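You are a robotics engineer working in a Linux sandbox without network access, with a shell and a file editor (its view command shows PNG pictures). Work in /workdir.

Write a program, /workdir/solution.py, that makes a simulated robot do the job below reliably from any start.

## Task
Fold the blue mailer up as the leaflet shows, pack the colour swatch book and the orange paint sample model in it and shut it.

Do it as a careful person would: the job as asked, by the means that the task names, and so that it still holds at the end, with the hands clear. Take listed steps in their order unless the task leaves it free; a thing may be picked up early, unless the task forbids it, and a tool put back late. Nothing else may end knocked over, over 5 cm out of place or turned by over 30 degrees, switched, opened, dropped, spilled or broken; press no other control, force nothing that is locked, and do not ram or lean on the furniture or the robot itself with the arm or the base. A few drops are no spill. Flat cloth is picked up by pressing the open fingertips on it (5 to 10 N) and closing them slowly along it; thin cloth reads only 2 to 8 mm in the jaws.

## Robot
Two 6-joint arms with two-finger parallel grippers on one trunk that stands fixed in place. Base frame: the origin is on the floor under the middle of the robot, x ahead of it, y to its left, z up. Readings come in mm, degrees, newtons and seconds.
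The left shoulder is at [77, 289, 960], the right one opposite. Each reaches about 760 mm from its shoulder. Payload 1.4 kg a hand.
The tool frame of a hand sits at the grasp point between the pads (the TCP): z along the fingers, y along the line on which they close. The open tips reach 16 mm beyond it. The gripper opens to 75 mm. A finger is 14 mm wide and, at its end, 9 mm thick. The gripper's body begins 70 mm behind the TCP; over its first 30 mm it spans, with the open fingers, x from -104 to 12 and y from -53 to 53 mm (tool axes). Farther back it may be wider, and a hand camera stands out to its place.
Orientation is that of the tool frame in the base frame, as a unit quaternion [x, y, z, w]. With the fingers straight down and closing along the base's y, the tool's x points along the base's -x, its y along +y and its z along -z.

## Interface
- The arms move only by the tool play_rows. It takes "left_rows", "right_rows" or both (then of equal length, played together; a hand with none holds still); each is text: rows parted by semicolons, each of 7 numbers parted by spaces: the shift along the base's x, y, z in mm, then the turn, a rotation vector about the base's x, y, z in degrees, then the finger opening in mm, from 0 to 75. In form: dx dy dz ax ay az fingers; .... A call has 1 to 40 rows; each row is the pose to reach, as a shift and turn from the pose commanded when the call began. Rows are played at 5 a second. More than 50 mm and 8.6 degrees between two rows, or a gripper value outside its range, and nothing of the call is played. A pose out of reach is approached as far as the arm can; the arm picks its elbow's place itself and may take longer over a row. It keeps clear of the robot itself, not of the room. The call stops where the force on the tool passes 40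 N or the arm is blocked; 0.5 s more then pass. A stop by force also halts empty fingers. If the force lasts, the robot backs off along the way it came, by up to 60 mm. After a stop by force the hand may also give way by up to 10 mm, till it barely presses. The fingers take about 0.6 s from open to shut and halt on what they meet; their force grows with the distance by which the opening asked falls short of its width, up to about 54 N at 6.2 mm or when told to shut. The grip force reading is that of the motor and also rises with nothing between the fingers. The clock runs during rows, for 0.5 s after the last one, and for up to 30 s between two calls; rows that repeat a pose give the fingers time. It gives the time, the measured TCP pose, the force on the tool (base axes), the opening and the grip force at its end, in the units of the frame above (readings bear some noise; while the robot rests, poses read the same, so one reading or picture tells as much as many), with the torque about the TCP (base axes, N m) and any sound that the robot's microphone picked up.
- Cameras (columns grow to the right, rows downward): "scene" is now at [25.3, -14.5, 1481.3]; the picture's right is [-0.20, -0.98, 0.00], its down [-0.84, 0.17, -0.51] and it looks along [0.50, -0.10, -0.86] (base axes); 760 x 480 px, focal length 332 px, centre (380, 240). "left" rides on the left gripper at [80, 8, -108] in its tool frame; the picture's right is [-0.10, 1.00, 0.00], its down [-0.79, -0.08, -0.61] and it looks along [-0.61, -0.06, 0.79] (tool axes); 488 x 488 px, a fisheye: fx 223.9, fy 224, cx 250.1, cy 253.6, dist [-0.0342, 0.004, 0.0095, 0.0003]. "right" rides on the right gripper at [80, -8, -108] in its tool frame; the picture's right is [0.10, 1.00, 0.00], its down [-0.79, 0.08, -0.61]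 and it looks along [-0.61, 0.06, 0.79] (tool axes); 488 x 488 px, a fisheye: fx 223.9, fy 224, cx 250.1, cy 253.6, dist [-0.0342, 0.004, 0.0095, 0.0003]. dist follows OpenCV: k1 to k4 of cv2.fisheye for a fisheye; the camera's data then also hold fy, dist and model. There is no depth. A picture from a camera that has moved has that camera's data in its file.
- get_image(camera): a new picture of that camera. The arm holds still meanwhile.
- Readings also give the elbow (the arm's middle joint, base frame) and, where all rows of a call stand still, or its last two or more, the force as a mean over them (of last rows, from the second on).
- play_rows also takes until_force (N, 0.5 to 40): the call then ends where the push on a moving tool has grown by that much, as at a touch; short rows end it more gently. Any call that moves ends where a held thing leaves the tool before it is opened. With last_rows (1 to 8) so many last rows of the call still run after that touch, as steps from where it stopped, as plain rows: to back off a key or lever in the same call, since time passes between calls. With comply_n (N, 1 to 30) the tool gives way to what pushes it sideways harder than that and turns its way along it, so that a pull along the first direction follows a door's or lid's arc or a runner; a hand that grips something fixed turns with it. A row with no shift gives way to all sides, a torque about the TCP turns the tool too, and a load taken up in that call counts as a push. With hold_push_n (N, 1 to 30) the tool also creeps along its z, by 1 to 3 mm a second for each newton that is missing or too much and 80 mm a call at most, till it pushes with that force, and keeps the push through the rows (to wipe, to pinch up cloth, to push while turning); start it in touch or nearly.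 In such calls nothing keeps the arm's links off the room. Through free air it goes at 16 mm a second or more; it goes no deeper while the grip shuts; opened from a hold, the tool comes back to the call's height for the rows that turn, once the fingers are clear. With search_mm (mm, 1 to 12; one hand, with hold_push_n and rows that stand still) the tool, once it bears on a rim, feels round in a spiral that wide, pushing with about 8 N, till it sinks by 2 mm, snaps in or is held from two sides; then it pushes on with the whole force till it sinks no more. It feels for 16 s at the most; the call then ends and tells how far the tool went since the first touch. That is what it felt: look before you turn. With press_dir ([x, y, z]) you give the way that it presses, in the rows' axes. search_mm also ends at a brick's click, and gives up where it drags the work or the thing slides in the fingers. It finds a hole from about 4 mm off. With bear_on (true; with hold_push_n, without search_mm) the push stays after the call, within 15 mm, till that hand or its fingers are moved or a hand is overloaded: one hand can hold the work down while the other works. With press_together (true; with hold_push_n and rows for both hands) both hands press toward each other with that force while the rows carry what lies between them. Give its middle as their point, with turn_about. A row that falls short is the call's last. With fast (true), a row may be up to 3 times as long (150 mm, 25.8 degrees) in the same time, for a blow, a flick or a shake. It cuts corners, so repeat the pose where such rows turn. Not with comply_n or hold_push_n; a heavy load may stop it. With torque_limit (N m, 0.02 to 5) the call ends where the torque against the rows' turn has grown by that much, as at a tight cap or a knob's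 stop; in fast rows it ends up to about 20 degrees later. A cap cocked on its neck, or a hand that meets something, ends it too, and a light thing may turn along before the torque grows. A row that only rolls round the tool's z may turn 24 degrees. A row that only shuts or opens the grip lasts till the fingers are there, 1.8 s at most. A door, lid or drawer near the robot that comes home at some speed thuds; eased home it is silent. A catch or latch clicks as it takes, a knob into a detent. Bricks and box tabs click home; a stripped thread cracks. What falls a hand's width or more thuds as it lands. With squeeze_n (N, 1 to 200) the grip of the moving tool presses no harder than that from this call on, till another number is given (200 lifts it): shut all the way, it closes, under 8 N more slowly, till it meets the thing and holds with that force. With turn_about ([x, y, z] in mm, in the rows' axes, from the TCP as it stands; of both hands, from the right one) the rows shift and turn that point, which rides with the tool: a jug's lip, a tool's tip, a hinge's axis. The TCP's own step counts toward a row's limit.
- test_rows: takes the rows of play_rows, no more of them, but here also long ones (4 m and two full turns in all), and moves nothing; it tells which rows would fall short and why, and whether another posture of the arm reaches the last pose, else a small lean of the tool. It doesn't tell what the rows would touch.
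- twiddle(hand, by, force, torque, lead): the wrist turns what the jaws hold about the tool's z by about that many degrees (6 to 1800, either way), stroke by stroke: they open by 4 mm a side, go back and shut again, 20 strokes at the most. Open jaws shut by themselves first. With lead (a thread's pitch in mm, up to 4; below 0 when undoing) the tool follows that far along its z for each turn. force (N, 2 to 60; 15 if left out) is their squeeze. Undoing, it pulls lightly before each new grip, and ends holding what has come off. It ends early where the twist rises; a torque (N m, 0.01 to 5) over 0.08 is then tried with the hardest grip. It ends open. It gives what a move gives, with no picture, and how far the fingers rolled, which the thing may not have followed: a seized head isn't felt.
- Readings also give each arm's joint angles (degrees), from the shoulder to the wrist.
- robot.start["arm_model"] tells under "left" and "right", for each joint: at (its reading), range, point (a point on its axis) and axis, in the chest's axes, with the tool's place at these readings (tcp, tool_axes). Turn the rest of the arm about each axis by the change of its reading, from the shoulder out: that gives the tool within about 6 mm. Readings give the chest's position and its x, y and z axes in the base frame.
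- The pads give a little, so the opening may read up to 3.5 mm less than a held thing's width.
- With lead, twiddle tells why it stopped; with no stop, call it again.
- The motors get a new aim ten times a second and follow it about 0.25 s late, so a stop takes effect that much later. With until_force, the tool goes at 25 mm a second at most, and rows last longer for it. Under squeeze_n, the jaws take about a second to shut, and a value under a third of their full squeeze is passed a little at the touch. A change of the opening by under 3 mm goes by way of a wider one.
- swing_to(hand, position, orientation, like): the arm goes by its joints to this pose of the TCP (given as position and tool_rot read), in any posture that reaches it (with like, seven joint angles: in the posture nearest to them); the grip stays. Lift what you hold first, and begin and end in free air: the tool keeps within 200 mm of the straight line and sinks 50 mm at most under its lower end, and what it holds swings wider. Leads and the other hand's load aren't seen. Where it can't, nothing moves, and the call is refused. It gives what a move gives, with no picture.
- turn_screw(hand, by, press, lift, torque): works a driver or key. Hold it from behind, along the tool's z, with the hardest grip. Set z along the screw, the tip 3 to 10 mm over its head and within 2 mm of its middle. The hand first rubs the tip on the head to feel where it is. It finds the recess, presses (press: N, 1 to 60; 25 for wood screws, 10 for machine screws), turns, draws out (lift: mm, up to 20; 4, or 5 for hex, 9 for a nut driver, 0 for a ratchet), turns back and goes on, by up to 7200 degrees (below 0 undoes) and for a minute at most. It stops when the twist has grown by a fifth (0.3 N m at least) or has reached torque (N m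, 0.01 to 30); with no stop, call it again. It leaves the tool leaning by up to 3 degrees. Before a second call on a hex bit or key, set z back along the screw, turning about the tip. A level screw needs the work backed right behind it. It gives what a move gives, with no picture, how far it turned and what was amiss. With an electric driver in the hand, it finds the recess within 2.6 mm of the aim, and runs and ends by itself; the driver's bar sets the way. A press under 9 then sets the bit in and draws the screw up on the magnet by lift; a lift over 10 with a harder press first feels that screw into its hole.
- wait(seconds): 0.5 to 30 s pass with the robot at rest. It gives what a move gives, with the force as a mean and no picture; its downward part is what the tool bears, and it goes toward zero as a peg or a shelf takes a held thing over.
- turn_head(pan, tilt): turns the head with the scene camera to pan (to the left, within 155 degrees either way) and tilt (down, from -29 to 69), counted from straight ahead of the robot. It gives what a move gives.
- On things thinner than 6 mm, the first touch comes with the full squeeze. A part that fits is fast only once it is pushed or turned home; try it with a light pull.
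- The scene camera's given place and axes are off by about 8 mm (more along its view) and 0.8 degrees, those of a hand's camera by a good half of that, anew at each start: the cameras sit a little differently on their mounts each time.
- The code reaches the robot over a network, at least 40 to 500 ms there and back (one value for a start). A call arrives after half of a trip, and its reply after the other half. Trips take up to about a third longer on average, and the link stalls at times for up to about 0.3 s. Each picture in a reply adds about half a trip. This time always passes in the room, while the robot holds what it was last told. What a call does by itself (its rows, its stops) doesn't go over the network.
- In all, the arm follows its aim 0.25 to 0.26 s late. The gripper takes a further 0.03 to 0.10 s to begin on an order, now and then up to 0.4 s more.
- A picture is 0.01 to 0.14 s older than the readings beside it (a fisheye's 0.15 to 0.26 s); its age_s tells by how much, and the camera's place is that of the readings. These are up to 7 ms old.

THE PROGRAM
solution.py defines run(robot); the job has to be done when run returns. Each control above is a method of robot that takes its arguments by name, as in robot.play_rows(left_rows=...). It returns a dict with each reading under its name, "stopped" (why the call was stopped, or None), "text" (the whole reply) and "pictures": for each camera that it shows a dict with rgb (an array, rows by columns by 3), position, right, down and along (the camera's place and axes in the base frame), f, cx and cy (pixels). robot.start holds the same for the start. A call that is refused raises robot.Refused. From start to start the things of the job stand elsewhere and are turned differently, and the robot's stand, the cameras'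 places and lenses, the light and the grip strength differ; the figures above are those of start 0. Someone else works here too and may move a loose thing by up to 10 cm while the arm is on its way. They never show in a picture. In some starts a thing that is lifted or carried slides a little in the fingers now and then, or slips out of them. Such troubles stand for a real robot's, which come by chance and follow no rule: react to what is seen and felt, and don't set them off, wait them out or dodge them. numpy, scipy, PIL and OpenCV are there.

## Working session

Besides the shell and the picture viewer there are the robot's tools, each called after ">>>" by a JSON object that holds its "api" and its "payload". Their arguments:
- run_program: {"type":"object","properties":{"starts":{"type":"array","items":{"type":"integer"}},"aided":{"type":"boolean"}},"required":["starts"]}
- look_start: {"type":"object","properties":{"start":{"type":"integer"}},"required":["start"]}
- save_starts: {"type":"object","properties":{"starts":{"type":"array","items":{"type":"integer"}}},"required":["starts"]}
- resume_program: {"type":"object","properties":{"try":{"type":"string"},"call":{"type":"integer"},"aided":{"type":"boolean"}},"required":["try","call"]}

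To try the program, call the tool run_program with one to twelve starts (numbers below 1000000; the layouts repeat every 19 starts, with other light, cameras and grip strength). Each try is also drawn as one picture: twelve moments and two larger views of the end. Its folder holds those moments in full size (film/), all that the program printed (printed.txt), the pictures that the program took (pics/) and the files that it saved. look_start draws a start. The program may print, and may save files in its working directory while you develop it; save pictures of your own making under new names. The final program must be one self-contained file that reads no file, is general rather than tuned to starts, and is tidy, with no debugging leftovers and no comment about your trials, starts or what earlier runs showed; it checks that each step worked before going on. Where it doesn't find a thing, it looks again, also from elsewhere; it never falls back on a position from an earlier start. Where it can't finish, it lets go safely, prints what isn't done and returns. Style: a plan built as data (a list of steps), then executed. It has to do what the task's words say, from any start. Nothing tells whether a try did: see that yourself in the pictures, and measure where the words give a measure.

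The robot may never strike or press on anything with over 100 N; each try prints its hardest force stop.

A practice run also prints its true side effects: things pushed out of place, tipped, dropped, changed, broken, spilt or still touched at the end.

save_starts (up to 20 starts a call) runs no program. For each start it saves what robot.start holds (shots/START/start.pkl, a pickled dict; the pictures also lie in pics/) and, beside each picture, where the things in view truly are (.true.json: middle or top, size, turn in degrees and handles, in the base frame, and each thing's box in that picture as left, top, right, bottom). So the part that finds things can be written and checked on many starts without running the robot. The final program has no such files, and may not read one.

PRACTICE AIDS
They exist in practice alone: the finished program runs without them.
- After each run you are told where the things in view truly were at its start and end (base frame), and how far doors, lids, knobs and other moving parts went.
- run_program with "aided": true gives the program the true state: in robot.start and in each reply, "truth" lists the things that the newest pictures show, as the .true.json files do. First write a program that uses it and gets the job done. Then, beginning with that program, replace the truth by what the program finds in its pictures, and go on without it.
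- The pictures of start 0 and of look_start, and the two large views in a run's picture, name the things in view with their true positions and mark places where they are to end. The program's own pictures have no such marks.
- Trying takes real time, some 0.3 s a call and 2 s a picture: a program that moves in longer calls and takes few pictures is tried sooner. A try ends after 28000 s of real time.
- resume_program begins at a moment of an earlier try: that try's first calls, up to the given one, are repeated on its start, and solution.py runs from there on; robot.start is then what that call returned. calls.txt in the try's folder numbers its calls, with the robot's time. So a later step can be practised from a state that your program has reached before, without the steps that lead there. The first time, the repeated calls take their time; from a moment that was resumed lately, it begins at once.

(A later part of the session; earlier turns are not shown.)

```bash
cd /workdir && sed -n 561,1130p solution.py
```

```text
    fall = (blue[:, 4:-8] + blue[:, 5:-7] - blue[:, 7:-5] - blue[:, 8:-4]) / 2
    fall /= np.maximum(blue[:, 2:-10], blue[:, 10:-2]).clip(0) + .04
    fall = np.where(edges.plain[:, None], fall * ~dark[:, 12:], 2.5 * abs(fall) * (card[:, 12:] & card[:, 8:-4]))
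    fall *= card[:, :-12] & card[:, 2:-10]
    offsets, rows, last = offsets[6:-6], np.arange(len(pixels)), fall.shape[1] - 2
    best = np.clip((np.minimum(fall, .6) + .1 * fall - .15 * abs(offsets) / reach).argmax(1), 1, last)
    for _ in range(3):
        best = np.clip(best - 1 + np.argmax([fall[rows, best + k] for k in (-1, 0, 1)], 0), 1, last)
    before, peak, after = (fall[rows, best + k] for k in (-1, 0, 1))
    middle = dark.shape[1] // 2
    in_view = view.holds(pixels) & ~dark[:, middle - 6:middle + 7].any(1)
    found = (peak > .22) & (peak >= before) & (peak >= after)
    return normal, offsets[best] + .5 * peak_offset(before, peak, after), found, in_view


# ---------------------------------------------------------------- what is believed

class Belief:
    """A Kalman filter over the mailer's place and creases and the errors of the scene camera and the arms."""
    PLACE, HEIGHT, SCENE = [0, 1, 3], 2, np.arange(21, 27)
    CREASE = {name: 4 + k for k, name in enumerate(CREASES)}
    JOINTS = {LEFT: np.arange(27, 33), RIGHT: np.arange(33, 39)}
    POSTURE = {LEFT: np.arange(39, 45), RIGHT: np.arange(45, 51)}  # the part that holds near one posture only
    POSTURE_SPREAD = vec(.35, .35, .4, .5, .45, .45)

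    def __init__(self):
        self.mean, self.cov, self.mount, self.nominal = np.zeros(51), np.eye(51), {}, {}
        self.locked = {}  # the creases that can no longer move: their angles and spreads
        self.assume(self.HEIGHT, TABLE + CARD / 2, 1)
        self.assume(self.SCENE, 0, vec(6, 6, 10, .8, .8, .8))
        for hand in HANDS:
            self.assume(self.JOINTS[hand], 0, vec(1, 1.5, 1.5, 2.5, 2.5, 2.5))
            self.assume(self.POSTURE[hand], 0, self.POSTURE_SPREAD)

    def assume(self, index, value, spread):
        self.mean[index] = value
        self.cov[index, :] = 0
        self.cov[:, index] = 0
        self.cov[index, index] = np.square(spread)

    def doubt(self, index, spread):
        self.cov[index, index] += np.square(spread)
        for name, lock in self.locked.items():
            self.assume(self.CREASE[name], *lock)

    def loosen(self, camera):
        """Allows for what may have changed since the last picture."""
        self.doubt(self.PLACE, vec(2, 2, 1))
        for name, angle in self.angles.items():
            self.doubt(self.CREASE[name], max((9 if abs(angle) > 5 else 1) - self.spread(name) ** 2, 0) ** .5)
        if camera in HANDS:
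            self.assume(self.POSTURE[camera], 0, self.POSTURE_SPREAD)

    def spread(self, name):
        return self.cov[self.CREASE[name], self.CREASE[name]] ** .5

    def observe(self, rows, misses, spread):
        gain = self.cov @ rows.T @ np.linalg.inv(rows @ self.cov @ rows.T + spread ** 2 * np.eye(len(rows)))
        self.mean, self.cov = self.mean + gain @ misses, self.cov - gain @ rows @ self.cov

    @property
    def place(self):
        return self.mean[self.PLACE]

    @property
    def pose(self):
        return frame(spin(Z * self.mean[3]), self.mean[:3])

    @property
    def angles(self):
        return dict(zip(CREASES, self.mean[4:21]))

    def frames(self):
        return {name: self.pose @ matrix for name, matrix in panel_frames(self.angles).items()}

    def offsets(self, hand):
        return self.mean[self.JOINTS[hand]] + self.mean[self.POSTURE[hand]]

    def camera(self, view):
        """The true frame of a picture's camera, and its shift and turn for a change of each belief."""
        motion = np.zeros((6, len(self.mean)))
        if view.name not in HANDS:
            camera = nudged(view.given, self.mean[self.SCENE])
            motion[:, self.SCENE] = np.kron(np.eye(2), camera[:3, :3])
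            return camera, motion
        hand, read = view.name, view.given @ np.linalg.inv(self.nominal[view.name])
        q = solve_joints(hand, read[:3, 3], read[:3, :3])[0] + self.offsets(hand)
        motion[:, self.JOINTS[hand]] = motion[:, self.POSTURE[hand]] = jacobian(hand, q, self.mount[hand][:3, 3])
        tip, axes = hand_pose(hand, q)
        return frame(axes, tip) @ self.mount[hand], motion

    def measure(self, view, reach):
        """The visible edges, how they shift in the picture with each belief, and what the picture shows of them."""
        (camera, motion), frames = self.camera(view), self.frames()
        edges = visible_edges(camera, np.array(list(frames.values())))
        normal, miss, found, in_view = trace_edges(view, camera, edges, reach)
        pixels = view.project(camera, edges.point)
        slope = np.stack([((view.project(camera, edges.point + .1 * v) - pixels) * normal).sum(1) * 10
                          for v in np.eye(3)], 1)
        rows = -np.c_[slope, np.cross(edges.point - camera[:3, 3], slope) * RAD] @ motion
        rows[:, :3], rows[:, 3] = slope, np.cross(edges.point - self.mean[:3], slope)[:, 2] * RAD
        for k, name in enumerate(CREASES):
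            axis = frames[name][:3, :3] @ np.cross(PANELS[name].outward, Z)
            lever = edges.point - into(frames[name], PANELS[name].crease)
            rows[:, 4 + k] = np.cross(lever, slope) @ axis * RAD * MOVES_WITH[edges.panel, k]
        return edges, rows, miss, found, in_view

    def fitted(self, view, guess, free=(), reaches=(24, 16, 10, 6, 4, 3, 2.5)):
        """The belief that a picture leads to from a first guess, which for the free entries replaces the old belief.

        Its share tells how many of the plain edges in view lie where they should, its merit how likely it is.
        """
        trial, information, near = copy.copy(self), np.linalg.inv(self.cov), view.name in HANDS
        trial.mean, prior = guess, self.guess(list(free), guess[list(free)])
        for reach in reaches:
            edges, rows, miss, found, in_view = trial.measure(view, reach if near else .6 * reach + .5)
            change = np.zeros(len(guess))
            for scale in reach / vec(1, 2, 3, 4, 4):
                weight = found * np.where(edges.plain, 1, .4) / (1 + ((miss - rows @ change) / scale) ** 2)
                weight /= max(1.5, reach / 2) ** 2
                total = information + rows.T * weight @ rows
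                change = np.linalg.solve(total, rows.T * weight @ miss + information @ (prior - trial.mean))
            trial.mean = trial.mean + change
        hit, telling = found & (abs(miss) < 1.5), in_view & edges.plain
        trial.cov, trial.share = np.linalg.inv(total), ((hit & telling).sum() + 12) / (telling.sum() + 12)
        camera, cover, change = trial.camera(view)[0], np.zeros_like(view.hidden), trial.mean - self.mean
        for index, matrix in enumerate(trial.frames().values()):
            rim = into(matrix, RIM[RIM[:, 0] == index, 1:4] * (1, 1, 0))
            cv2.fillPoly(cover, [np.int32(view.project(camera, rim) + .5)], 1)
        trial.merit = np.where(edges.plain, 2 * hit - 1, hit - .3)[in_view].sum() + \
            (cover * view.mailer).sum() / (30 if near else 8) - 3 * np.sqrt(change @ information @ change)
        return trial

    def guess(self, index, value):
        mean = self.mean.copy()
        mean[index] = value
        return mean

    def seen(self, view, first=None):
        """The belief after a picture; creases that are in doubt are tried at all their angles."""
        doubtful = [name for name in CREASES if self.spread(name) > 6]
        free, best = [self.CREASE[name] for name in doubtful], self.fitted(view, self.mean if first is None else first)
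        for name in doubtful * min(len(doubtful), 2):
            angles = [angle for angle in range(0, 136 if name == 'flap' else 91, 15)
                      if abs(angle - best.angles[name]) > 8 and abs(angle - self.angles[name]) < 5 * self.spread(name) + 8]
            trials = [self.fitted(view, best.guess(self.CREASE[name], angle), free, (12, 7, 4, 2.5)) for angle in angles]
            best = max([best] + trials, key=lambda trial: trial.merit)
        return best

    def sought(self, view, reach, turn):
        """The belief after a picture in which the mailer may have shifted and turned this far."""
        def trial(lid):
            camera, place = self.camera(view)[0], self.place
            solids = [into(matrix, PANELS[name].corners) + self.mean[self.HEIGHT] * Z
                      for name, matrix in panel_frames({**self.angles, 'lid': lid}).items()]
            for span, turns in ((reach, np.arange(-turn, turn + 1, 6)), (24, np.arange(-6, 7, 2))):
                place = view.match(camera, 'mailer', solids, place, span, turns, 4)[0]
            return self.seen(view, self.guess([*self.PLACE, self.CREASE['lid']], (*place, lid)))

        lid, spread = self.angles['lid'], self.spread('lid')
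        others = [angle for angle in (0, 20, 45, 90) if 8 < abs(angle - lid) < 3 * spread and spread > 6]
        return max(map(trial, [lid, *others]), key=lambda belief: belief.merit)


# ---------------------------------------------------------------- the other things on the table

ITEMS = {'book': vec(115, 36, 16), 'model': vec(100, 42, 19)}
TRAY_FLOOR, TRAY_HALF = TABLE + 4, 112


def match_item(view, camera, name, place, reach, turn=90):
    """The place of the book or the model, within a reach and a turn of a place, and how well the picture agrees."""
    corners = lattice([(-.5, .5), (-.5, .5), (0, 1)], 1)
    taper = 1 - corners[:, 2:] * (vec(.3, .3, 0) if name == 'model' else 0)
    solids = [corners * taper * ITEMS[name] + TRAY_FLOOR * Z]
    place, rough = view.match(camera, name, solids, place, reach, np.arange(-turn, turn + 1, 12), 4)
    place, fine = view.match(camera, name, solids, place, 15, np.arange(-6, 7, 2), 1.5)
    return place, (rough + fine) / 2


def share_in_mailer(view, camera, pose, name):
    """How much of the book or the model is seen through the mailer's opening."""
    length, width, _ = ITEMS[name]
    opening = view.project(camera, into(pose, lattice([(-78, 78), (-46, 46), (61, 61)], 2)))
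    return (sample(view.evidence(name), opening) > .5).sum() * 4 / (length * width)


class Site(NamedTuple):
    """The room on the table, in x from its front edge to what stands at its back, and the middle of the tray."""
    front: float
    back: float
    tray: np.ndarray

    def crowding(self, angles, places):
        """For each place of the mailer, how far it reaches beyond that room."""
        outlines = {name: into(matrix, PANELS[name].corners) for name, matrix in panel_frames(angles).items()}
        points = np.concatenate(list(outlines.values()))
        whole, base, low = (at_places(places, part) for part in (points, outlines['base'], points[points[:, 2] < 30]))
        on_tray = TRAY_HALF - abs(low[..., :2] - self.tray).max(2).min(1)
        return np.maximum([whole[..., 0].max(1) + 8 - self.back, STAND_FRONT + 10 - whole[..., 0].min(1),
                           self.front + 5 - base[..., 0].min(1), on_tray, .6 * (on_tray + 18)], 0).sum(0)

    def support(self, places, way):
        """For each place of the mailer, the room that the table's edge leaves to a fingertip that stands on it."""
        return (at_places(places, way.at[None])[:, 0, 0] - self.front - 6) / 2


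def find_site(view, camera, frames, tray):
    xs = np.arange(150, 860, 4.)
    cells = np.stack(np.broadcast_arrays(xs[:, None], np.arange(-60, 440, 4.), TABLE), -1)
    light, blue, hidden = (sample(image, view.project(camera, cells)) for image in (view.light, view.blue, view.hidden))
    rough = ndimage.maximum_filter(light, 3) - ndimage.minimum_filter(light, 3) > .22 * light
    known = (hidden == 0) & (np.linalg.norm(cells[..., :2] - tray, axis=2) > 1.25 * TRAY_HALF)
    known &= card_distance(cells.reshape(-1, 3), frames).reshape(known.shape) > 14
    taken, middle = known & (rough | (light < .5) | (abs(blue) > .2 * light)), frames['base'][0, 3]
    front = xs[(xs < middle) & (taken.sum(1) > .5 * known.sum(1))].max(initial=xs[0])
    return Site(front, xs[(xs > middle + 60) & (taken.sum(1) > 5)].min(initial=xs[-1]), tray)


# ---------------------------------------------------------------- moving the robot

ROW_SHIFT, ROW_TURN = 44, 8.2
EMPTY = .9  # shut fingers that read less than this hold nothing
LEASH = 132  # a command that lies farther beyond the hand makes the arm count as blocked


class Trouble(Exception):
    """A step went otherwise than it should."""


class Aim(NamedTuple):
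    """A commanded pose in the base frame."""
    tip: np.ndarray
    axes: np.ndarray
    gap: float

    @property
    def tcp(self):
        return self.tip - TIP * self.axes[:, 2]


def between(start, ends, shift, turn):
    """Rows that lead through the aims in steps of at most so many millimetres and degrees."""
    rows = []
    for end in ends:
        swing = rotvec(end.axes @ start.axes.T)
        count = int(max(np.linalg.norm(end.tip - start.tip) / shift, np.linalg.norm(swing) / turn)) + 1
        rows += [Aim(start.tip + share * (end.tip - start.tip), spin(share * swing) @ start.axes,
                     start.gap + share * (end.gap - start.gap)) for share in np.arange(1, count + 1) / count]
        start = end
    return rows


def within_reach(hand, aim, leeway=99):
    """The aim, leaned and shifted as little as it takes for the arm to reach it, by so many degrees and mm at most."""
    probes, moved = np.r_[np.zeros((1, 6)), np.eye(6)], np.zeros(6)
    for _ in range(14):
        room = solve_joints(hand, aim.tip + probes[:, :3], spin(probes[:, 3:]) @ aim.axes)[1]
        if room[0] >= 1 and np.linalg.norm(moved) < leeway:
            return aim
        slope = room[1:] - room[0]
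        change = np.clip(slope * max(1.3 - room[0], 0) / (slope @ slope + 1e-6), -4, 4)
        aim, moved = Aim(aim.tip + change[:3], spin(change[3:]) @ aim.axes, aim.gap), moved + change
    raise Trouble(f'a pose is out of the {hand} arm\'s reach')


class Rig:
    """The robot, moved by poses in the mailer's frame."""

    def __init__(self, robot):
        self.robot, self.reading, self.belief = robot, robot.start, Belief()
        self.aims = {hand: self.read(hand) for hand in HANDS}
        self.lag = {hand: np.zeros(6) for hand in HANDS}
        self.holder = self.held_way = self.held_error = None  # the hand that the mailer goes with, and its pose on it
        self.mount_fits, self.heard = {hand: [] for hand in HANDS}, ''
        self.loads = {}  # points of a carried thing, in the axes of its hand
        self.adrift = set()  # the hands whose commanded pose is known only roughly
        self.vigour = 1  # the share of the planned forces that is used
        for hand in HANDS:
            view, aim = View(hand, robot.start['pictures'][hand]), self.aims[hand]
            self.belief.nominal[hand] = self.belief.mount[hand] = np.linalg.inv(frame(aim.axes, aim.tip)) @ view.given
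< truncated lines 282-302 >
...eading[hand + '_tool_rot']).as_matrix()
        return Aim(self.reading[hand + '_position'] + TIP * axes[:, 2], axes, min(max(self.opening(hand), 0), 75))

    def opening(self, hand):
        return self.reading[hand + '_opening']

    def joints(self, hand, aim=None):
        return solve_joints(hand, *(aim or self.read(hand))[:2])[0]

    def true_frame(self, hand):
        tip, axes = hand_pose(hand, self.joints(hand) + self.belief.offsets(hand))
        return frame(axes, tip)

    def where(self, hand):
        """The pose that a hand has, in the mailer's frame."""
        local = np.linalg.inv(self.belief.pose) @ self.true_frame(hand)
        return Way(local[:3, 3], local[:3, :3], self.aims[hand].gap)

    def local(self, way):
        """A pose in the base frame, in the mailer's frame."""
        return way._replace(at=out_of(self.belief.pose, way.at), axes=self.belief.pose[:3, :3].T @ way.axes)

    def view(self, camera):
        view = View(camera, self.call('get_image', camera=camera)['pictures'][camera])
        if camera in HANDS and len(self.mount_fits[camera]) < 4 and self.opening(camera) > 35:
            change, share = find_mount(view, self.belief.nominal[camera], self.opening(camera))
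            if share > .85:
                self.mount_fits[camera].append(change)
                self.belief.mount[camera] = nudged(self.belief.nominal[camera], np.mean(self.mount_fits[camera], 0))
        parts = [into(self.true_frame(hand), load) for hand, load in self.loads.items()]
        for hand in HANDS:
            arm = arm_parts(hand, self.joints(hand) + self.belief.offsets(hand), self.read(hand).gap)
            parts += arm[:3] if hand == camera else arm
        view.hide(self.belief.camera(view)[0], parts)
        return view

    def command(self, hand, way, pose=None):
        """The joint angles to command for a pose, given that the joints read wrong and give under a load."""
        pose = self.belief.pose if pose is None else pose
        aim = Aim(into(pose, way.tip), pose[:3, :3] @ way.axes, way.gap)
        q, room = solve_joints(hand, aim.tip, aim.axes)
        if room < -12:
            q = self.joints(hand, within_reach(hand, aim, 18))
        if way.press:
            motion = jacobian(hand, q, Y * way.pad * way.gap / 2)[:3]
            give = motion[2] / JOINT_STIFFNESS
            q = q - give * self.vigour * min(way.press, LEASH / np.linalg.norm(motion @ give))
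        return q - self.belief.offsets(hand)

    def aim(self, hand, way, pose=None):
        return Aim(*hand_pose(hand, self.command(hand, way, pose)), way.gap)

    def play(self, hand, aims, shift=36, turn=ROW_TURN, **options):
        rows = [within_reach(hand, row) for row in between(self.aims[hand], aims, shift, turn)]
        while rows:
            start, rows = self.aims[hand], between(self.aims[hand], rows, ROW_SHIFT + .1, ROW_TURN + .1)
            text = ';'.join(' '.join(f'{v:.2f}' for v in (*(row.tcp - start.tcp), *rotvec(row.axes @ start.axes.T),
                                                          np.clip(row.gap, 0, 75))) for row in rows[:40])
            reply = self.call('play_rows', **{hand + '_rows': text}, **options)
            short = next((reply[key] for key in reply if 'out of reach' in key), None)
            cut = reply['stopped'] or short
            last = min(int(cut.split('row ')[1].split()[0]) if cut else 40, len(rows), 40) - 1
            if reply['stopped']:  # a stop resets the commanded poses of both hands
                other, pressing, rows = OTHER[hand], self.aims[OTHER[hand]], rows[last:]
                self.aims = {hand: self.read(hand)._replace(gap=rows[0].gap), other: self.read(other)._replace(gap=pressing.gap)}
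                self.adrift.update(HANDS)
                if 'blocked' in cut:
                    self.vigour = max(self.vigour - .08, .8)
                if 'left the tool' not in cut:
                    raise Trouble(cut)
                if other == self.holder:
                    self.play(other, [pressing])
            elif short:
                self.aims[hand] = self.read(hand)._replace(gap=rows[last].gap)
                self.adrift.add(hand)
                raise Trouble(f'the {hand} arm fell short in {short}')
            else:
                self.aims[hand], rows = rows[last], rows[last + 1:]
            self.check_grips()

    def regain(self, hand):
        """Makes sure of the commanded pose, by commanding outright the one that the hand has."""
        if hand in self.adrift:
            self.aims[hand] = self.read(hand)._replace(gap=self.aims[hand].gap)
            self.call('swing_to', hand=hand, position=self.aims[hand].tcp.tolist(),
                      orientation=Rotation.from_matrix(self.aims[hand].axes).as_quat().tolist(),
                      like=list(self.reading[hand + '_joint angles']))
            self.adrift.discard(hand)

    def go(self, hand, *ways, steady=False, **pace):
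        """Goes through poses. With steady, it keeps making up for what the joints gave way when last eased."""
        self.lag[hand] = self.lag[hand] * steady
        self.play(hand, [Aim(*hand_pose(hand, self.command(hand, way) + self.lag[hand]), way.gap) for way in ways], **pace)

    def ease(self, hand, *ways, keep=.85):
        """Goes pose by pose, each time making up for what the soft joints gave way at the last one."""
        for way in ways:
            self.track()
            lag = keep * (self.joints(hand, self.aims[hand]) - self.joints(hand))
            self.lag[hand] = lag * min(1, 9 / max(abs(lag).max(), 1e-6))
            self.go(hand, way, steady=True, shift=14, turn=6)

    def held_place(self):
        """Where the mailer is, going by the holding hand alone."""
        held = self.true_frame(self.holder)
        turn = held[:3, :3] @ self.held_way.axes.T
        yaw = np.arctan2(turn[1, 0] - turn[0, 1], turn[0, 0] + turn[1, 1]) / RAD
        return vec(*(held[:3, 3] - spin(Z * yaw) @ self.held_way.tip)[:2], yaw)

    def track(self):
        """Lets the believed mailer go along with the hand that holds it."""
        if self.holder:
            place = self.held_place()
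            self.belief.mean[Belief.PLACE] = place + spin(Z * place[2]) @ self.held_error

    def anchor(self):
        if self.holder:
            place = self.held_place()
            error = self.belief.place - place
            self.held_error = spin(-Z * place[2]) @ vec(*error[:2], wrap(error[2]))

    def clearance(self, hand, path, gap, frames):
        """For each pose on a path of joint angles, the room between the hand and the card, the table and the other hand."""
        hull = np.r_[finger_points(max(gap, self.opening(hand)), 12), HAND_BODY, self.loads.get(hand, HAND_BODY[:0])]
        points = np.array([hull @ axes.T + tip for tip, axes in (hand_pose(hand, q + self.belief.offsets(hand)) for q in path)])
        others = into(self.true_frame(OTHER[hand]), vec((0, 0, 0), (-30, 0, -60), (-44, 0, -120), (-44, 0, -180), (70, 0, -130)))
        motor = wrist_motor(hand, np.array(path) + self.belief.offsets(hand))
        rooms = (card_distance(points.reshape(-1, 3), frames), card_distance(motor.reshape(-1, 3), frames) - MOTOR_RADIUS,
                 points[..., 2] - TABLE - 25, np.linalg.norm(points[:, :, None] - others, axis=3) - 70)
        return np.min([room.reshape(len(path), -1).min(1) for room in rooms], 0)

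    def travel(self, hand, way, pose=None):
        """Goes through free air by the joints, rising on the way as far as it takes to clear the mailer."""
        self.regain(hand)
        start, end, frames = self.joints(hand, self.aims[hand]), self.command(hand, way, pose), self.belief.frames()
        gap, count, routes = max(way.gap, self.aims[hand].gap), int(abs(end - start).max() / 6) + 2, []
        ends, at_ends = vec(*[hand_pose(hand, q)[0] for q in (start, end)]), self.clearance(hand, [start, end], gap, frames)
        least = min(2, *[solve_joints(hand, *hand_pose(hand, q))[1] for q in (start, end)]) - 4
        for rise, inward in itertools.product((0, 50, 110, 180, 250), (0, 60, 140)):
            def raised(q, share):
                tip, axes = hand_pose(hand, q)
                return solve_joints(hand, tip + share * (rise * Z + inward * unit((arm_root(hand) - tip) * (1, 1, 0))), axes)

            shares = np.linspace(0, 1, int(np.hypot(rise, inward) / 35) + 2)[1:-1]
            path, room = zip(*[raised(start, share) for share in shares],
                             *[raised(start + share * (end - start), 1) for share in np.linspace(0, 1, count + 1)],
                             *[raised(end, share) for share in shares[::-1]])
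            if min(room) > least:
                away = np.linalg.norm(vec(*[hand_pose(hand, q)[0] for q in path])[:, None] - ends, axis=2)
                wanted = np.minimum((at_ends - 4 + .15 * away).min(1), 22)
                routes.append(((self.clearance(hand, path, gap, frames) - wanted).min(), path))
                if routes[-1][0] > 0:
                    break
        if not routes:
            raise Trouble(f'the {hand} arm has no way there')
        path = [*max(routes, key=lambda route: route[0])[1], end]
        gaps = np.linspace(self.aims[hand].gap, way.gap, len(path))
        self.play(hand, [Aim(*hand_pose(hand, q), g) for q, g in zip(path, gaps)], shift=ROW_SHIFT)

    def park(self, hand):
        tip = vec(270, 400 * SIGN[hand], 930)
        self.regain(hand)
        if np.linalg.norm(self.aims[hand].tip - tip) > 45:
            self.travel(hand, Way(tip, spin(Z * 25 * SIGN[hand]) @ DOWN, self.aims[hand].gap), np.eye(4))

    def touch_down(self, hand, way):
        """Sets both fingertips on the card, and learns from that how high they truly are."""
        way = way._replace(at=way.tip, pad=0)
        self.ease(hand, way.but(5 * Z))
        self.go(hand, way, *[way.but(press=8)] * 3, steady=True, shift=6)
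        q, rows, misses = self.joints(hand) + self.belief.offsets(hand), np.zeros((2, len(self.belief.mean))), []
        tip, axes = hand_pose(hand, q)
        for row, pad in zip(rows, (1, -1)):
            offset = Y * pad * way.gap / 2
            row[Belief.JOINTS[hand]] = row[Belief.POSTURE[hand]] = jacobian(hand, q, offset)[2]
            row[Belief.HEIGHT] = -1
            misses.append(into(self.belief.pose, way.tip + way.axes @ offset)[2] - (tip + axes @ offset)[2])
        self.belief.observe(rows, np.clip(misses, -5, 5), .6)
        return misses


# ---------------------------------------------------------------- hand poses of the folds
# Poses at one side of the mailer are worked out for its left side; Way.on mirrors them.

SCOOP = 47  # a finger at this angle slides in under a raised edge
HOLD, LID_HOLD = 13, 11  # the forces with which a hand keeps the mailer on the table
# Creases spring back to about 0.6 of the angle that they were held at, so they are bent well beyond square.
FRONT_FOLD, BACK_RAISE, BACK_FOLD, EAR_FOLD, WING_FOLD = 150, 104, 152, 146, 152
FLAP_RAISE, FLAP_FOLD, LID_BROKEN, LID_TUCKED, LID_SEATED = 83, 114, 48, 66, 80
LID_DEPTH = 100
# The flap's angle by the lid's. It has to clear the front wall, but folded too hard it no longer holds the lid shut.
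FLAP_BY_LID = (0, 15, LID_BROKEN, 58), (FLAP_FOLD, 108, 108, 113)
UPRIGHT = 94
BACKSTOP_OFF = vec(-40, -50, 35)
OFF_LID = 6  # a hand in the mailer leans this far from the lid
LID_BACK = -12  # this takes the wing out of the way of the hand at the back ear
WALL_LOW = 70  # walls that lean out this far lift their ears clear of the rising side
GRIP = {'front': 25, 'lid': 87, 'flap': 28}  # how far from the crease the fingertips hold
WALL_GRIP, LID_GRIP, FLAP_GRIP = GRIP.values()


def straddle(hinge, inside, lean, gap, press=0):
    """One fingertip on the card inside a crease, the other one beyond the panel's edge."""
    return hinge.way(-inside, CARD / 2 + hinge.corner, 90 + lean, gap, press, pad=1)


def handle_ways(hinge):
    return [straddle(hinge, 9, -2, 75), straddle(hinge, 9, -2, 75).but(55 * Z), straddle(hinge, 5, 38, 56),
            hinge.way(hinge.width + 12, 4, SCOOP, 40, pad=-1), hinge.way(hinge.width + 14, 30, SCOOP, 40, pad=-1),
            hinge.grip(SCOOP, hinge.width - 20)]


def hinges(name, hand, along, slants, angles=None):
    """Ways to hold a panel toward the hand's own side, leaning to that side, with the gripper's body off the table."""
    return [Hinge(name, -along * SIGN[hand], -slant * SIGN[hand], flip, angles)
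            for slant in slants for flip in (1, -1) if slant * SIGN[hand] * flip > -25]


def lid_hinges(hand, back, flat=True):
    """Ways to pinch the lid over the flap's corner, clear of the wing."""
    return [Hinge('lid', -along * SIGN[hand], -slant * SIGN[hand], -SIGN[hand], {'back': back})
            for along, slant in ((36, 32), (36, 42), (54, 64), (54, 75))[:4 if flat else 2]]


def flap_hinges(hand, lid=0):
    return [Hinge('flap', -25 * SIGN[hand], -slant * SIGN[hand], -SIGN[hand], {'back': 88, 'lid': lid}) for slant in (32, 45)]


def presser(hinge, press=0):
    """Shut fingers that reach over the front wall and keep the base down."""
    return hinge.way(-38, CARD / 2 + hinge.corner, 70, 0, press).but(-.5 * hinge.origin[0] * X)


def under_flap(toward, angle):
    """A finger that raises the back wall, the lid and the flap as one, by the flap's edge."""
    point = (-48, np.interp(angle, [0, 90], [232, 214]))
    way = touching(panel_frames({'back': angle}), 'flap', point, leaning(toward, 50))
    return way.but(max(9 - way.at[2], 0) * Z)


def behind_ear(end, wall, angle):
    """A finger that folds an ear in, while the hand keeps clear of the lid's wing and of the other ear."""
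    if end == 'front':
        height, axes = -78, leaning(np.interp(angle, [20, 70, 100, 144], [192, 220, 220, 208]), 52, 210)
    else:
        toward = np.interp(angle, [0, 45, 80, 115, 146], [200, 222, 238, 252, 257])
        height, axes = 82, leaning(toward, np.interp(angle, [0, 45, 80, 115, 146], [54, 53, 44, 35, 32]))
    name = f'left {end} ear'
    return touching(panel_frames({end: wall, name: angle}), name, (-122, height), axes)


def at_side(x, z, tilt, gap=0, forward=1, pad=0):
    return Way(vec(x, -12, z), spin(29 * forward * X) @ leaning(180, tilt), gap, 0, pad)


def under_side(angle):
    """A finger that raises the side's three panels as one."""
    return at_side(-88.3 - 100 * cos(angle) - 4 * sin(angle), 100 * sin(angle) - 4 * cos(angle),
                   np.interp(angle, [30, 90], [48, 20]), forward=np.interp(angle, [30, 80], [0, 1]))


def rolling(angle):
    """One finger rolls the inner wall over, while the other one stays outside the outer wall."""
    x, z = -85 + 42 * sin(angle) - 2 * cos(angle), 61 + 42 * cos(angle) + 2 * sin(angle)
    outer = np.interp(angle, [115, 160], [-108, -91])
    return at_side(x, z, np.interp(angle, [0, 90], [20, 0]), 0 if angle < 40 else x - outer, pad=-1)


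def ear_ways(end):
```

```bash
cd /workdir && sed -n 1131,1690p solution.py
```

```text
    return [behind_ear(end, 87, angle) for angle in (-15, 60, EAR_FOLD)] + [behind_ear(end, 87, -15).but(vec(-35, 0, 25))]


def side_ways(side):
    return [way.on(side) for way in (*ear_ways('front'), at_side(-235, 10, 48, forward=0), under_side(60), under_side(90))]


def roll_ways(side):
    ways = [under_side(25).but(-30 * X), under_side(60), under_side(90), *map(rolling, (45, 90, 178)), at_side(-85, 90, 0)]
    return [way.on(side) for way in ways]


def behind_wing(angles, angle):
    axes = leaning(np.interp(angle, [20, 155], [182, 240]), 52)
    return touching(panel_frames({**angles, 'left wing': angle}), 'left wing', (-118, 172), axes)


def over_lid(option, tilt, at, gap, front, press=0):
    """Fingers that close from the front to the back; at is the tip of the front (1) or the rear one (-1)."""
    slant, flip = option
    turn = spin(tilt * X)
    return Way(at + turn @ Z * 6.7 * abs(sin(slant)), turn @ leaning(180, slant, 90 * flip), gap, press, -front * flip)


def astride(option, back, lid, flap, spare=0):
    """One fingertip on the flap and one on the lid: the gap between them sets the angle of the flap."""
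    frames, tilt = panel_frames({'back': back, 'lid': lid, 'flap': flap}), np.clip(back + lid - 124, -8, 30)
    front, normal = into(frames['flap'], (0, 250, -CARD / 2)), frames['lid'][:3, 2]
    gap = (into(frames['lid'], (0, 212, -CARD / 2)) - front) @ normal / (spin(tilt * X) @ Y @ normal)
    return over_lid(option, tilt, front, min(gap + spare, 75), 1)


def shutting(option, lid, press=0, gap=75):
    """The rear fingertip on the lid, the front one clear of the front wall."""
    return over_lid(option, -4, into(panel_frames({'back': 90, 'lid': lid})['lid'], (0, 171, -CARD / 2)), gap, -1, press)


def backstop(option, press=0):
    """Shut fingers that stand on the table before the front wall."""
    toward, turn = option
    return Way(vec(0, -54.5 - 6.9 * abs(cos(toward)), .6), leaning(toward, 48, toward + turn), 0, press)


def overlook(hand, middle, frames):
    """The pose, in the base frame, from which a hand's camera sees the table round a point."""
    top = max(into(matrix, PANELS[name].corners)[:, 2].max() for name, matrix in frames.items())
    reach = middle[:2] - arm_root(hand)[:2]
    heading = np.arctan2(reach[1], reach[0]) / RAD
    at = arm_root(hand)[:2] + unit(reach) * np.clip(np.linalg.norm(reach) - 40, 300, 450)
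    return Way(vec(*at, max(TABLE + 130, top + 25)), leaning(heading + 180, 15, heading + 90), 75)


def item_grip(option, at, yaw, gap=0):
    """Fingers across a thing that lies along the azimuth yaw, leaning toward the camera's side and across the thing."""
    slant, turn, roll = option
    axes = spin(Z * yaw) @ spin(roll * X) @ leaning(turn, slant, turn - 90)
    return Way(at + (6.7 * abs(sin(slant)) + max(gap, 40) / 2 * abs(sin(roll))) * Z, axes, gap)


def reach_room(hand, places, ways, lid=None):
    """For each place of the mailer, the least room that the poses leave to the arm's limits and to a lid upright at this y."""
    turns = Rotation.from_euler('z', places[:, 2:], degrees=True).as_matrix()[:, None]
    q, room = solve_joints(hand, at_places(places, vec(*[way.tip for way in ways])), turns @ vec(*[way.axes for way in ways]))
    if lid:
        motor = (wrist_motor(hand, q) - at_places(places, vec((0, lid, 0)))[:, None]) @ turns
        beside = np.linalg.norm(np.maximum(abs(motor) - (77, 0, 218), 0), axis=-1).min(-1)
        room = np.minimum(room, 4 + (beside - MOTOR_RADIUS) / 2)
    return room.min(1)


class Need(NamedTuple):
    """Poses that a hand has to reach, in one of several ways."""
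    hand: str
    ways: object
    options: list = (None,)
    limit: object = None  # the room that anything else leaves, for an option and the places
    lid: float = None     # where the upright lid stands, if the wrist comes near it

    def rooms(self, places):
        rooms = np.array([reach_room(self.hand, places, self.ways(option), self.lid) for option in self.options])
        return np.minimum(rooms, [self.limit(option, places) for option in self.options]) if self.limit else rooms

    def best(self, place):
        return self.options[self.rooms(place[None]).argmax()]


class Grip(NamedTuple):
    """A pinch by which a hand can carry the mailer."""
    hand: str
    hinge: Hinge
    angle: float
    radius: float
    tight: Way = None  # the pose that it has now, if it holds the card bent

    @property
    def way(self):
        return self.tight or self.hinge.grip(self.angle, self.radius)

    @property
    def entry(self):
        return [self.hinge.grip(self.angle, self.radius).but(back=back) for back in (0, self.hinge.depth(self.radius) + 26)]


def plan_move(here, grips, held, hold, needs, crowding, renew, care):
    """The cheapest way to a place at which the needs are met, by carrying the mailer and changing grip.

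    held is the number of the present grip and hold the need of the grip to end with; either may be None.
    With renew, the present grip will not do for that. The more care, the more room is wanted for a change of grip.
    Gives the way as pairs of a grip's number (or None) and a place, and the room left at its end.
    """
    spans = [here[k] + 15 * np.arange(min(-((here[k] - low) // 15), 0), max((high - here[k]) // 15, 0) + 1)
             for k, (low, high) in enumerate(((290, 545), (-75, 380)))] + [here[2] + np.arange(0, 360, 10)]
    places = np.stack(np.meshgrid(*spans, indexing='ij'), -1)
    cells, places = np.arange(places[..., 0].size).reshape(places.shape[:3]), places.reshape(-1, 3)
    start, crowded, count = abs(places - here).sum(1).argmin(), crowding(places), len(places)
    usable = np.flatnonzero(crowded < crowded[start] + 70)
    links = [(cells[:-1], cells[1:], .3), (cells[:, :-1], cells[:, 1:], .3), (cells, np.roll(cells, 1, 2), .5)]

    def spread(rooms, chosen):
        full = np.full(count, -99.)
        full[chosen] = rooms
        return full

    work, chosen = np.full(count, 99.), usable
    for need in needs:
        work = np.minimum(work, spread(need.rooms(places[chosen]).max(0), chosen))
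        chosen = np.flatnonzero(work >= min(work.max(), 10) - 30)
    rooms, edges = np.full((len(grips) + 1, count), -99.), []
    rooms[-1] = -99 if hold else work
    for number, grip in enumerate(grips):
        carrying = spread(reach_room(grip.hand, places[usable], [grip.way]), usable)
        carrying[start] = max(carrying[start], 1.1) if number == held else carrying[start]
        strain, able = .15 * np.maximum(10 - carrying, 0) + .04 * crowded, np.flatnonzero(carrying > 1)
        for a, b, cost in links:
            a, b = (ends[(carrying[a] > 1) & (carrying[b] > 1)] for ends in (a, b))
            edges.append((a + number * count, b + number * count, cost + (strain[a] + strain[b]) / 2))
        entering = np.minimum(reach_room(grip.hand, places[able], grip.entry), carrying[able])
        doors, tolls = able[entering > -1], 5 + care * np.maximum(6 + 4 * care - entering[entering > -1], 0)
        edges.append((doors + number * count, doors + len(grips) * count, tolls))
        if hold and hold.hand == grip.hand and (not renew if number == held else grip.hinge in hold.options):
            holding = reach_room(grip.hand, places[chosen], hold.ways(grip.hinge))
            rooms[number] = np.minimum(work, spread(holding, chosen))
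    a, b, cost = map(np.concatenate, zip(*edges))
    effort, before = dijkstra(coo_matrix((cost, (a, b)), (rooms.size, rooms.size)), directed=False,
                              indices=start + count * (len(grips) if held is None else held), return_predecessors=True)
    route = [(effort + (np.maximum(15 - rooms, 0) + 3 * np.maximum(6 - rooms, 0) + .4 * crowded).ravel()).argmin()]
    while before[route[0]] >= 0:
        route.insert(0, before[route[0]])
    stops = [(node // count if node // count < len(grips) else None, places[node % count]) for node in route]
    return stops, rooms.flat[route[-1]]


class Push(NamedTuple):
    """A push on the edge of the flat blank, by shut fingers that slide on the table, trailing so as not to jam."""
    point: np.ndarray
    azimuth: float
    length: float

    def way(self, option, run, press=0):
        slant, lean, turn = option
        axes = spin(Z * self.azimuth) @ spin(slant * X) @ spin(lean * Y) @ leaning(turn, 0)
        return Way(self.point + spin(Z * self.azimuth) @ vec(run, 0, 6.7 * abs(sin(slant)) - CARD / 2), axes, 0, press)

    def outcome(self, places):
        """Where it leaves the blank, which turns as far as friction spread over its whole face lets it."""
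        lever, heading, turn = self.point - BLANK_MIDDLE, spin(Z * self.azimuth) @ X, 0
        for _ in range(10):
            turned = spin(Z * turn) @ lever
            turn += np.cross(turned, heading)[2] / (BLANK_RADIUS ** 2 + lever @ lever) * self.length / 10 / RAD
        shift = self.point + self.length * heading - spin(Z * turn) @ self.point
        return np.c_[at_places(places, shift[None])[:, 0, :2], places[:, 2] + turn]

    def need(self, hand, site):
        def ways(option):
            return [self.way(option, -RUN_UP).but(55 * Z), self.way(option, -RUN_UP), self.way(option, self.length + 10)]

        def limit(option, places):
            tips = at_places(places, vec(*[way.tip for way in ways(option)]))
            hull = at_places(places, np.concatenate([HAND_BODY @ way.axes.T + way.tip for way in ways(option)[1:]]))
            return np.min([tips[..., 0].min(1) - site.front - 8, site.back - hull[..., 0].max(1),
                           abs(tips[..., :2] - site.tray).max(2).min(1) - TRAY_HALF,
                           np.full(len(places), 26 - abs(option[0]) / 6 - abs(option[1] - 15) / 1.5)], 0) / 2

        return Need(hand, ways, list(itertools.product((0, -20, 20, -38, 38), (0, 12, 22), (0, 180))), limit)


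BLANK_MIDDLE, BLANK_RADIUS, RUN_UP = vec(0, 53, 0), 135, 16
PUSHES = [Push(vec(s * x, y, 0), 90 + s * (azimuth - 90), length)
          for x, y, azimuth in ((185, 47, 270), (185, -47, 90), (213.5, 28, 180), (213.5, -28, 180), (72, 232, 180),
                                (40, 269, 270), (25, -112, 90), (70, -112, 90), (128, 175, 180), (131, -77, 180))
          for s in (1, -1) for length in (30, 65, 110)]


def plan_push(here, worth, site):
    """The first of up to three pushes that take the flat blank to a place of more worth, or None."""
    places, costs, firsts, best = here[None], np.zeros(1), None, (worth(here[None])[0], None)
    for _ in range(3):
        rooms = np.array([np.max([push.need(hand, site).rooms(places) for hand in HANDS], (0, 1)) for push in PUSHES])
        number, source = np.nonzero(rooms > 1)
        if not len(source):
            break
        places = np.array([push.outcome(places) for push in PUSHES])[number, source]
        costs = costs[source] + 1.5 + .2 * np.maximum(8 - rooms[number, source], 0) + .03 * site.crowding({}, places)
        firsts, values = number if firsts is None else firsts[source], worth(places) - costs
        kept = np.argsort(-values)[:40]
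        places, costs, firsts = places[kept], costs[kept], firsts[kept]
        best = max(best, (values.max(), PUSHES[firsts[0]]), key=lambda pair: pair[0])
    return best[1]


def front_need(hand, site):
    return Need(hand, lambda hinge: handle_ways(hinge) + [hinge.grip(90, 40)], hinges('front', hand, 55, (-30, -15, 0, 15, 30)),
                lambda hinge, places: site.support(places, hinge.way(hinge.width + 8, 0, 0, 0)))


def wall_need(hand, *angles, rise=0):
    """To hold the front wall at these angles, and to lift the mailer at the first one."""
    return Need(hand, lambda hinge: [hinge.grip(angle, WALL_GRIP) for angle in angles] +
                [hinge.grip(angles[0], WALL_GRIP).but(rise * Z)], hinges('front', hand, 55, (20, 32)))


def by_lid(hinge, back, lid, press=0):
    """The pinch on the lid, with the back wall and the lid at these angles."""
    return hinge.at({'back': back}).grip(lid, LID_GRIP, 0, press)


def lid_need(hand, *angles, flat=True, rise=0, least=0):
    """To hold the lid with the back wall and the lid at these pairs of angles, and to lift the mailer at the first."""
    return Need(hand, lambda hinge: [by_lid(hinge, *pair) for pair in angles] + [by_lid(hinge, *angles[0]).but(rise * Z)],
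                [hinge for hinge in lid_hinges(hand, 88, flat) if abs(hinge.slant) > least])


def back_needs(hand):
    def pusher(toward):
        ways = [under_flap(toward, angle) for angle in (0, 45, 90, BACK_RAISE)]
        return [way.on(OTHER[hand]) for way in (*ways, ways[0].but(-50 * X + 30 * Z))]

    return [wall_need(hand, 45, WALL_LOW, rise=100),
            Need(hand, lambda hinge: [presser(hinge), presser(hinge).but(70 * Z)], hinges('front', hand, 55, (0,))),
            Need(OTHER[hand], pusher, (160, 175, 190)),
            Need(OTHER[hand], lambda hinge: Grip('', hinge, 0, LID_GRIP).entry, lid_hinges(OTHER[hand], 50))]


def back_ear_needs(side):
    return [lid_need(OTHER[side], (76, 0), (87, LID_BACK)), Need(side, lambda _: [way.on(side) for way in ear_ways('back')])]


def side_needs(side, second):
    hold = lid_need(OTHER[side], (88, 0), rise=70) if second else wall_need(OTHER[side], WALL_LOW, 89, rise=65)
    return [hold, Need(side, lambda _: side_ways(side))]


def roll_needs(side):
    return [lid_need(OTHER[side], (76, 0), (UPRIGHT, 0), least=40), Need(side, lambda _: roll_ways(side), lid=44)]


def wing_needs(side, angles):
    return [lid_need(OTHER[side], (88, 0), flat=False),
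            Need(side, lambda _: [behind_wing(angles, angle).but(out * X).on(side)
                                  for angle, out in ((-20, -45), (-20, 0), (60, 0), (WING_FOLD, 0))])]


def pack_need(hand, middle, yaw, rest):
    """To pick a thing up, clear of the mailer, and to set it down in it. Options are the grips for both."""
    def picks(option):
        return [item_grip(option[0], middle + (up - TABLE) * Z, yaw) for up in (-4, 70)]

    def limit(option, places):
        pick = picks(option)[0]
        hull = (HAND_BODY @ pick.axes.T + pick.tip)[:, :2] - places[:, None, :2]
        c, s = cos(places[:, 2:]), sin(places[:, 2:])
        beside = np.maximum(abs(c * hull[..., 0] + s * hull[..., 1]) - 130, abs(c * hull[..., 1] - s * hull[..., 0] - 5) - 60)
        room = np.minimum((beside.min(1) - 15) / 2, reach_room(hand, np.zeros((1, 3)), picks(option)))
        room = np.minimum(room, -40 * s[:, 0])  # the lid has to stand on the far side
        return np.minimum(room, 20) - abs(option[0][0]) / 8 - abs(option[0][2]) / 2

    options = [((slant, a, roll), (slant, b, OFF_LID))
               for slant in (-8, 0, 15, 30) for a in (0, 180) for b in (0, 180) for roll in (0, 8, -8, 14, -14, 20, -20)]
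    options.sort(key=lambda option: (reach_room(hand, np.zeros((1, 3)), picks(option))[0] < 3, abs(option[0][2])))
    return Need(hand, lambda option: [item_grip(option[1], rest + shift, 0) for shift in (0, 40 * Z, vec(0, -35, 85))],
                options[:12], limit, lid=53)


def flap_need(hand):
    return Need(hand, lambda hinge: [hinge.grip(angle, FLAP_GRIP) for angle in (0, 45, FLAP_RAISE)] +
                [hinge.grip(55, FLAP_GRIP).but(back=55)], flap_hinges(hand))


def tuck_need(hand):
    def ways(option):
        poses = [astride(option, 88, *pair) for pair in ((0, 45), (0, FLAP_FOLD), (30, FLAP_FOLD), (LID_TUCKED, FLAP_FOLD))]
        return [way.on(hand) for way in (*poses, poses[0].but(35 * Z), shutting(option, 55), shutting(option, 90))]

    return Need(hand, ways, [(slant * flip, flip) for slant in (-10, 0, 10, 20, 30) for flip in (1, -1)],
                lambda option, places: np.full(len(places), 25 - abs(option[0] - 10 * option[1]) / 3))


def backstop_need(hand, site):
    return Need(hand, lambda option: [backstop(option).but(shift).on(hand) for shift in (0, BACKSTOP_OFF)],
                [(265, 0), (265, 180), (245, 180), (225, 180), (285, 0)],
                lambda option, places: site.support(places, backstop(option)))


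# ---------------------------------------------------------------- the job

SEEN = .55  # a picture agrees with the belief if this share of the edges lies where it should
PICK_GAP = 64
WIDEST = {'book': 37.2, 'model': 41.6}  # a grip that reads more has the tray's rim in it too


class Job(Rig):
    def __init__(self, robot):
        super().__init__(robot)
        self.hinge = self.radius = self.angle = self.rise = self.site = self.picked_at = None
        self.rests = dict.fromkeys([*PANELS], 0)  # the angles that creases spring back to
        self.shunned = []  # places of the mailer at which the present step has failed

    # ------------------------------------------------------------ looking

    def expect(self, name, angle, spread):
        self.belief.assume(Belief.CREASE[name], angle, spread)

    def crease(self, name):
        return self.belief.angles[name]

    def doubt_folds(self):
        self.belief.doubt([Belief.CREASE[name] for name in CREASES if self.crease(name) > 10], 12)

    def look(self, camera):
        """Corrects the belief by a picture. If that of a hand's camera tells too little, the scene camera has to agree."""
        self.track()
        self.belief.loosen(camera)
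        view = self.view(camera)
        belief = self.belief.seen(view)
        if belief.share < SEEN + (.1 if camera in HANDS else .3):
            self.belief.doubt(Belief.PLACE, vec(8, 8, 3))
            if camera not in HANDS:
                self.doubt_folds()
            belief = max(belief, self.belief.sought(view, 48, 12), key=lambda trial: trial.merit + 10 * (trial is belief))
        if belief.share > SEEN + min(np.linalg.norm((belief.place - self.belief.place)[:2]) / 200, .22):
            self.belief = belief
            self.anchor()
        elif camera in HANDS:
            self.look('scene')
        else:
            raise Trouble('the mailer is not where it should be')

    def views(self, middle):
        """Pictures of the table round a point, taken from one place after another."""
        for pan in (5, -15, 20):
            self.call('turn_head', pan=pan, tilt=60)
            yield self.view('scene')
        for hand in set(HANDS) - {self.holder}:
            self.travel(hand, overlook(hand, middle, self.belief.frames()), np.eye(4))
            self.belief.loosen(hand)
            view = self.view(hand)
            self.park(hand)
            yield view

    def find_mailer(self, reach=150, turn=60):
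        """Searches for the mailer, and for more and more of its creases, until a picture agrees."""
        self.belief.doubt(Belief.PLACE, vec(reach, reach, turn) / 2)
        for view in self.views(self.belief.place):
            belief = self.belief.sought(view, reach, turn)
            if belief.share > SEEN + .2:
                self.belief = belief
                return view
            reach, turn = 330, max(turn, 84)
            self.doubt_folds()
        raise Trouble('the mailer is not to be found')

    def find_item(self, name, middle):
        """The place of the book or the model: near this middle if it is there, else anywhere on the table."""
        for view in self.views(middle):
            camera = self.belief.camera(view)[0]
            for window in [middle, *itertools.product((self.site.front + 150, self.site.back - 150), (-250, 0, 250))]:
                place, score = match_item(view, camera, name, vec(*window[:2], 0), 160)
                if score > .45 and self.site.front < place[0] < self.site.back + 40:
                    return place
        raise Trouble(f'the {name} is not to be found')

    def survey(self):
        """Finds the mailer and the room round it, and learns how each arm's readings are off."""
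        self.belief.mean[Belief.PLACE] = 430, 130, 0
        for hand in HANDS:
            self.park(hand)
        view = self.find_mailer(330, 180)
        camera = self.belief.camera(view)[0]
        tray = match_item(view, camera, 'model', vec(450, -100, 0), 300)[0][:2]
        self.site = find_site(view, camera, self.belief.frames(), tray)
        tray = (self.find_item('model', tray) + self.find_item('book', tray))[:2] / 2
        self.site = find_site(view, camera, self.belief.frames(), tray)
        for hand in (RIGHT, LEFT):
            self.travel(hand, overlook(hand, self.belief.place, self.belief.frames()), np.eye(4))
            self.look(hand)
            self.park(hand)

    def shows(self, creases, spare):
        """Whether these creases are seen to be folded far enough, with this much to spare."""
        if any(self.belief.spread(name) > 4 for name in creases):
            for hand in set(HANDS) - {self.holder}:
                self.park(hand)
        self.look('scene')
        return all(self.crease(name) >= least + spare for name, least in creases.items())

    def back_off(self):
        """Lets go and takes both hands away."""
        for hand in list(self.loads):
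            with suppress(Trouble):
                self.put_back(hand)
        holder, self.holder, self.loads = self.holder, None, {}
        if holder:
            self.belief.doubt([Belief.CREASE[name] for name in carried_by(self.hinge.name)[-2:]], 15)
        hands = sorted(HANDS, key=lambda hand: hand == holder)
        for hand in hands:
            with suppress(Trouble):
                self.regain(hand)
            here, way_out = self.read(hand), self.hinge.depth(self.radius) + 24 if hand == holder else 80
            if here.tip[2] < TABLE + 170 or hand == holder:
                here = here._replace(gap=30 if hand == holder else 75 * (here.gap > 4))
                with suppress(Trouble):
                    self.play(hand, [here] * 3, squeeze_n=200)
                with suppress(Trouble):
                    self.play(hand, [here._replace(tip=here.tip + 10 * Z - way_out * here.axes[:, 2])])
        for hand in hands * 2:
            with suppress(Trouble):
                self.park(hand)

    def recover(self, creases):
        """Gets clear of the mailer and finds it again, with these creases in doubt."""
        self.back_off()
        for name in ('lid', 'flap'):
            self.expect(name, min(self.crease(name), self.rests[name]), 4 + 8 * (self.crease(name) > 10))
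        self.belief.doubt([Belief.CREASE[name] for name in CREASES if {name, PANELS[name].parent} & set(creases)], 25)
        self.find_mailer()

    # ------------------------------------------------------------ choosing where to work

    def released(self, name):
        """The angle that a crease will have once no hand holds it."""
        if name in self.belief.locked:
            return self.belief.locked[name][0]
        if self.holder and name in carried_by(self.hinge.name)[-2:]:
            return min(max({**self.hinge.angles, self.hinge.name: self.angle}[name], 0), self.rests[name])
        return self.crease(name)

    def grips(self):
        """The pinches by which the mailer can be carried as it is now."""
        front, back, lid, flap = map(self.released, ('front', 'back', 'lid', 'flap'))
        grips = []
        if self.holder:
            angle = max(self.released(self.hinge.name), SCOOP * (self.hinge.name == 'front'))
            grips.append(Grip(self.holder, self.hinge.at({'back': back, 'lid': lid}), angle, self.radius, self.held_way))
        for hand in HANDS:
            if min(self.crease(side + ' wing') for side in HANDS) > 50:
                grips += [Grip(hand, hinge, flap, FLAP_GRIP) for hinge in flap_hinges(hand, lid)]
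                continue
            if min(self.crease(side + ' outer') for side in HANDS) < 80:
                grips += [Grip(hand, hinge, max(front, SCOOP), WALL_GRIP) for hinge in wall_need(hand, 0).options]
            if back > 38:
                grips += [Grip(hand, hinge, lid, LID_GRIP) for hinge in lid_hinges(hand, back, self.crease(hand + ' wing') < 20)]
        return grips

    def crowding(self, places):
        shunned = [(abs(places - place)[:, :2].max(1) < 40) & (abs(wrap(places - place)[:, 2]) < 16) for place in self.shunned]
        return self.site.crowding(self.belief.angles, places) + 40 * sum(shunned)

    def room(self, needs):
        return min((need.rooms(self.belief.place[None]).max() for need in needs), default=99)

    def prospect(self, need):
        """How well a need can be met here or at a place nearby."""
        moves = lattice([(-90, 90), (-180, 180), (-60, 60)], 30)
        places = self.belief.place + moves
        return (np.minimum(need.rooms(places).max(0), 14) - abs(moves) @ vec(.02, .02, .05) - .4 * self.crowding(places)).max()

    def settle(self, hold, *needs, any_grip=False):
        """Brings the mailer to where these needs are met, and has it held as asked or not at all."""
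        for _ in range(5):
            self.track()
            grips, held = self.grips(), 0 if self.holder else None
            fit = bool(hold) and self.holder == hold.hand and (
                any_grip or self.hinge in hold.options and self.radius < GRIP[self.hinge.name] + 1)
            if fit and not self.shunned and self.room([hold._replace(options=[self.hinge]), *needs]) > 10:
                return
            route, room = plan_move(self.belief.place, grips, held, hold, needs, self.crowding, not fit, 1 + len(self.shunned))
            if room < -4:
                raise Trouble('there is no place at which the hands reach the work')
            carried = [place for _, place in itertools.takewhile(lambda stop: stop[0] == held, route)]
            if len(carried) > 1:
                self.park(OTHER[self.holder])
                self.carry(carried)
            route = route[len(carried):]
            if route and self.holder:
                self.let_go()
                route = route[1:]
            if not route:
                return
            grip = grips[route[0][0]]
            self.park(OTHER[grip.hand])
            self.pinch(grip.hand, grip.hinge, grip.radius, SCOOP if grip.hinge.name == 'front' else -90)
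        raise Trouble('the mailer does not come to its place')

    def slide(self, needs):
        """Pushes the flat blank to where one of these needs is met."""
        def room(places):
            return np.max([need.rooms(places).max(0) for need in needs], 0)

        def worth(places):
            return np.minimum(room(places), 9) - .3 * self.crowding(places)

        for number in range(8):
            if room(self.belief.place[None])[0] > (2 if number else -2):
                return
            push = plan_push(self.belief.place, worth, self.site)
            if push is None:
                return
            need = max((push.need(hand, self.site) for hand in HANDS), key=lambda need: self.room([need]))
            hand, option = need.hand, need.best(self.belief.place)
            start = push.way(option, -RUN_UP)
            self.travel(hand, start.but(55 * Z))
            self.look(hand)
            self.go(hand, start.but(22 * Z))
            self.ease(hand, start.but(12 * Z), start.but(4 * Z))
            self.go(hand, *[start.but(press=4)] * 2, *[push.way(option, push.length + 10, 4)] * 3, steady=True, shift=12)
            end = push.way(option, push.length - 14)
            self.go(hand, end.but(press=3), end.but(55 * Z), steady=True, shift=18)
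            self.belief.mean[Belief.PLACE] = push.outcome(self.belief.place[None])[0]
            self.park(hand)
            self.find_mailer()

    # ------------------------------------------------------------ holding the mailer by a panel

    def lift_edge(self, hand, hinge, touch, first):
        """Breaks the crease of a flat panel, so that its edge stays a little off the table."""
        def pose(lean, gap, press=0):
            return straddle(hinge, 8, lean, gap, press)

        start = pose(-2, 75)
        self.travel(hand, start.but(55 * Z))
        self.look(hand)
        self.go(hand, start.but(22 * Z))
        self.ease(hand, start.but(12 * Z))
        for _ in range(3 * touch):
            misses = self.touch_down(hand, start)
            self.go(hand, start.but(9 * Z), steady=True)
            if np.abs(misses).max() < 4:
                break
        self.ease(hand, start.but(6 * Z), start.but(3 * Z))
        self.go(hand, start.but(press=2), *[pose(first, 75, 20)] * 2, steady=True, shift=10)

        def squeezing(lean, width):
            way = pose(lean, width, 20)
            return way._replace(at=way.tip, pad=0, gap=0)

        self.go(hand, *[squeezing(first, hinge.width + 8)] * 3, steady=True, squeeze_n=12)
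        width = self.opening(hand)
        if width > hinge.width + (1 if touch else -5):
            ways = [squeezing(lean, width) for lean in steps(first + 1.5, 40, 5)]
            ways = ways[:5] + [way for way in ways[5:] if reach_room(hand, self.belief.place[None], [way])[0] > 2]
```

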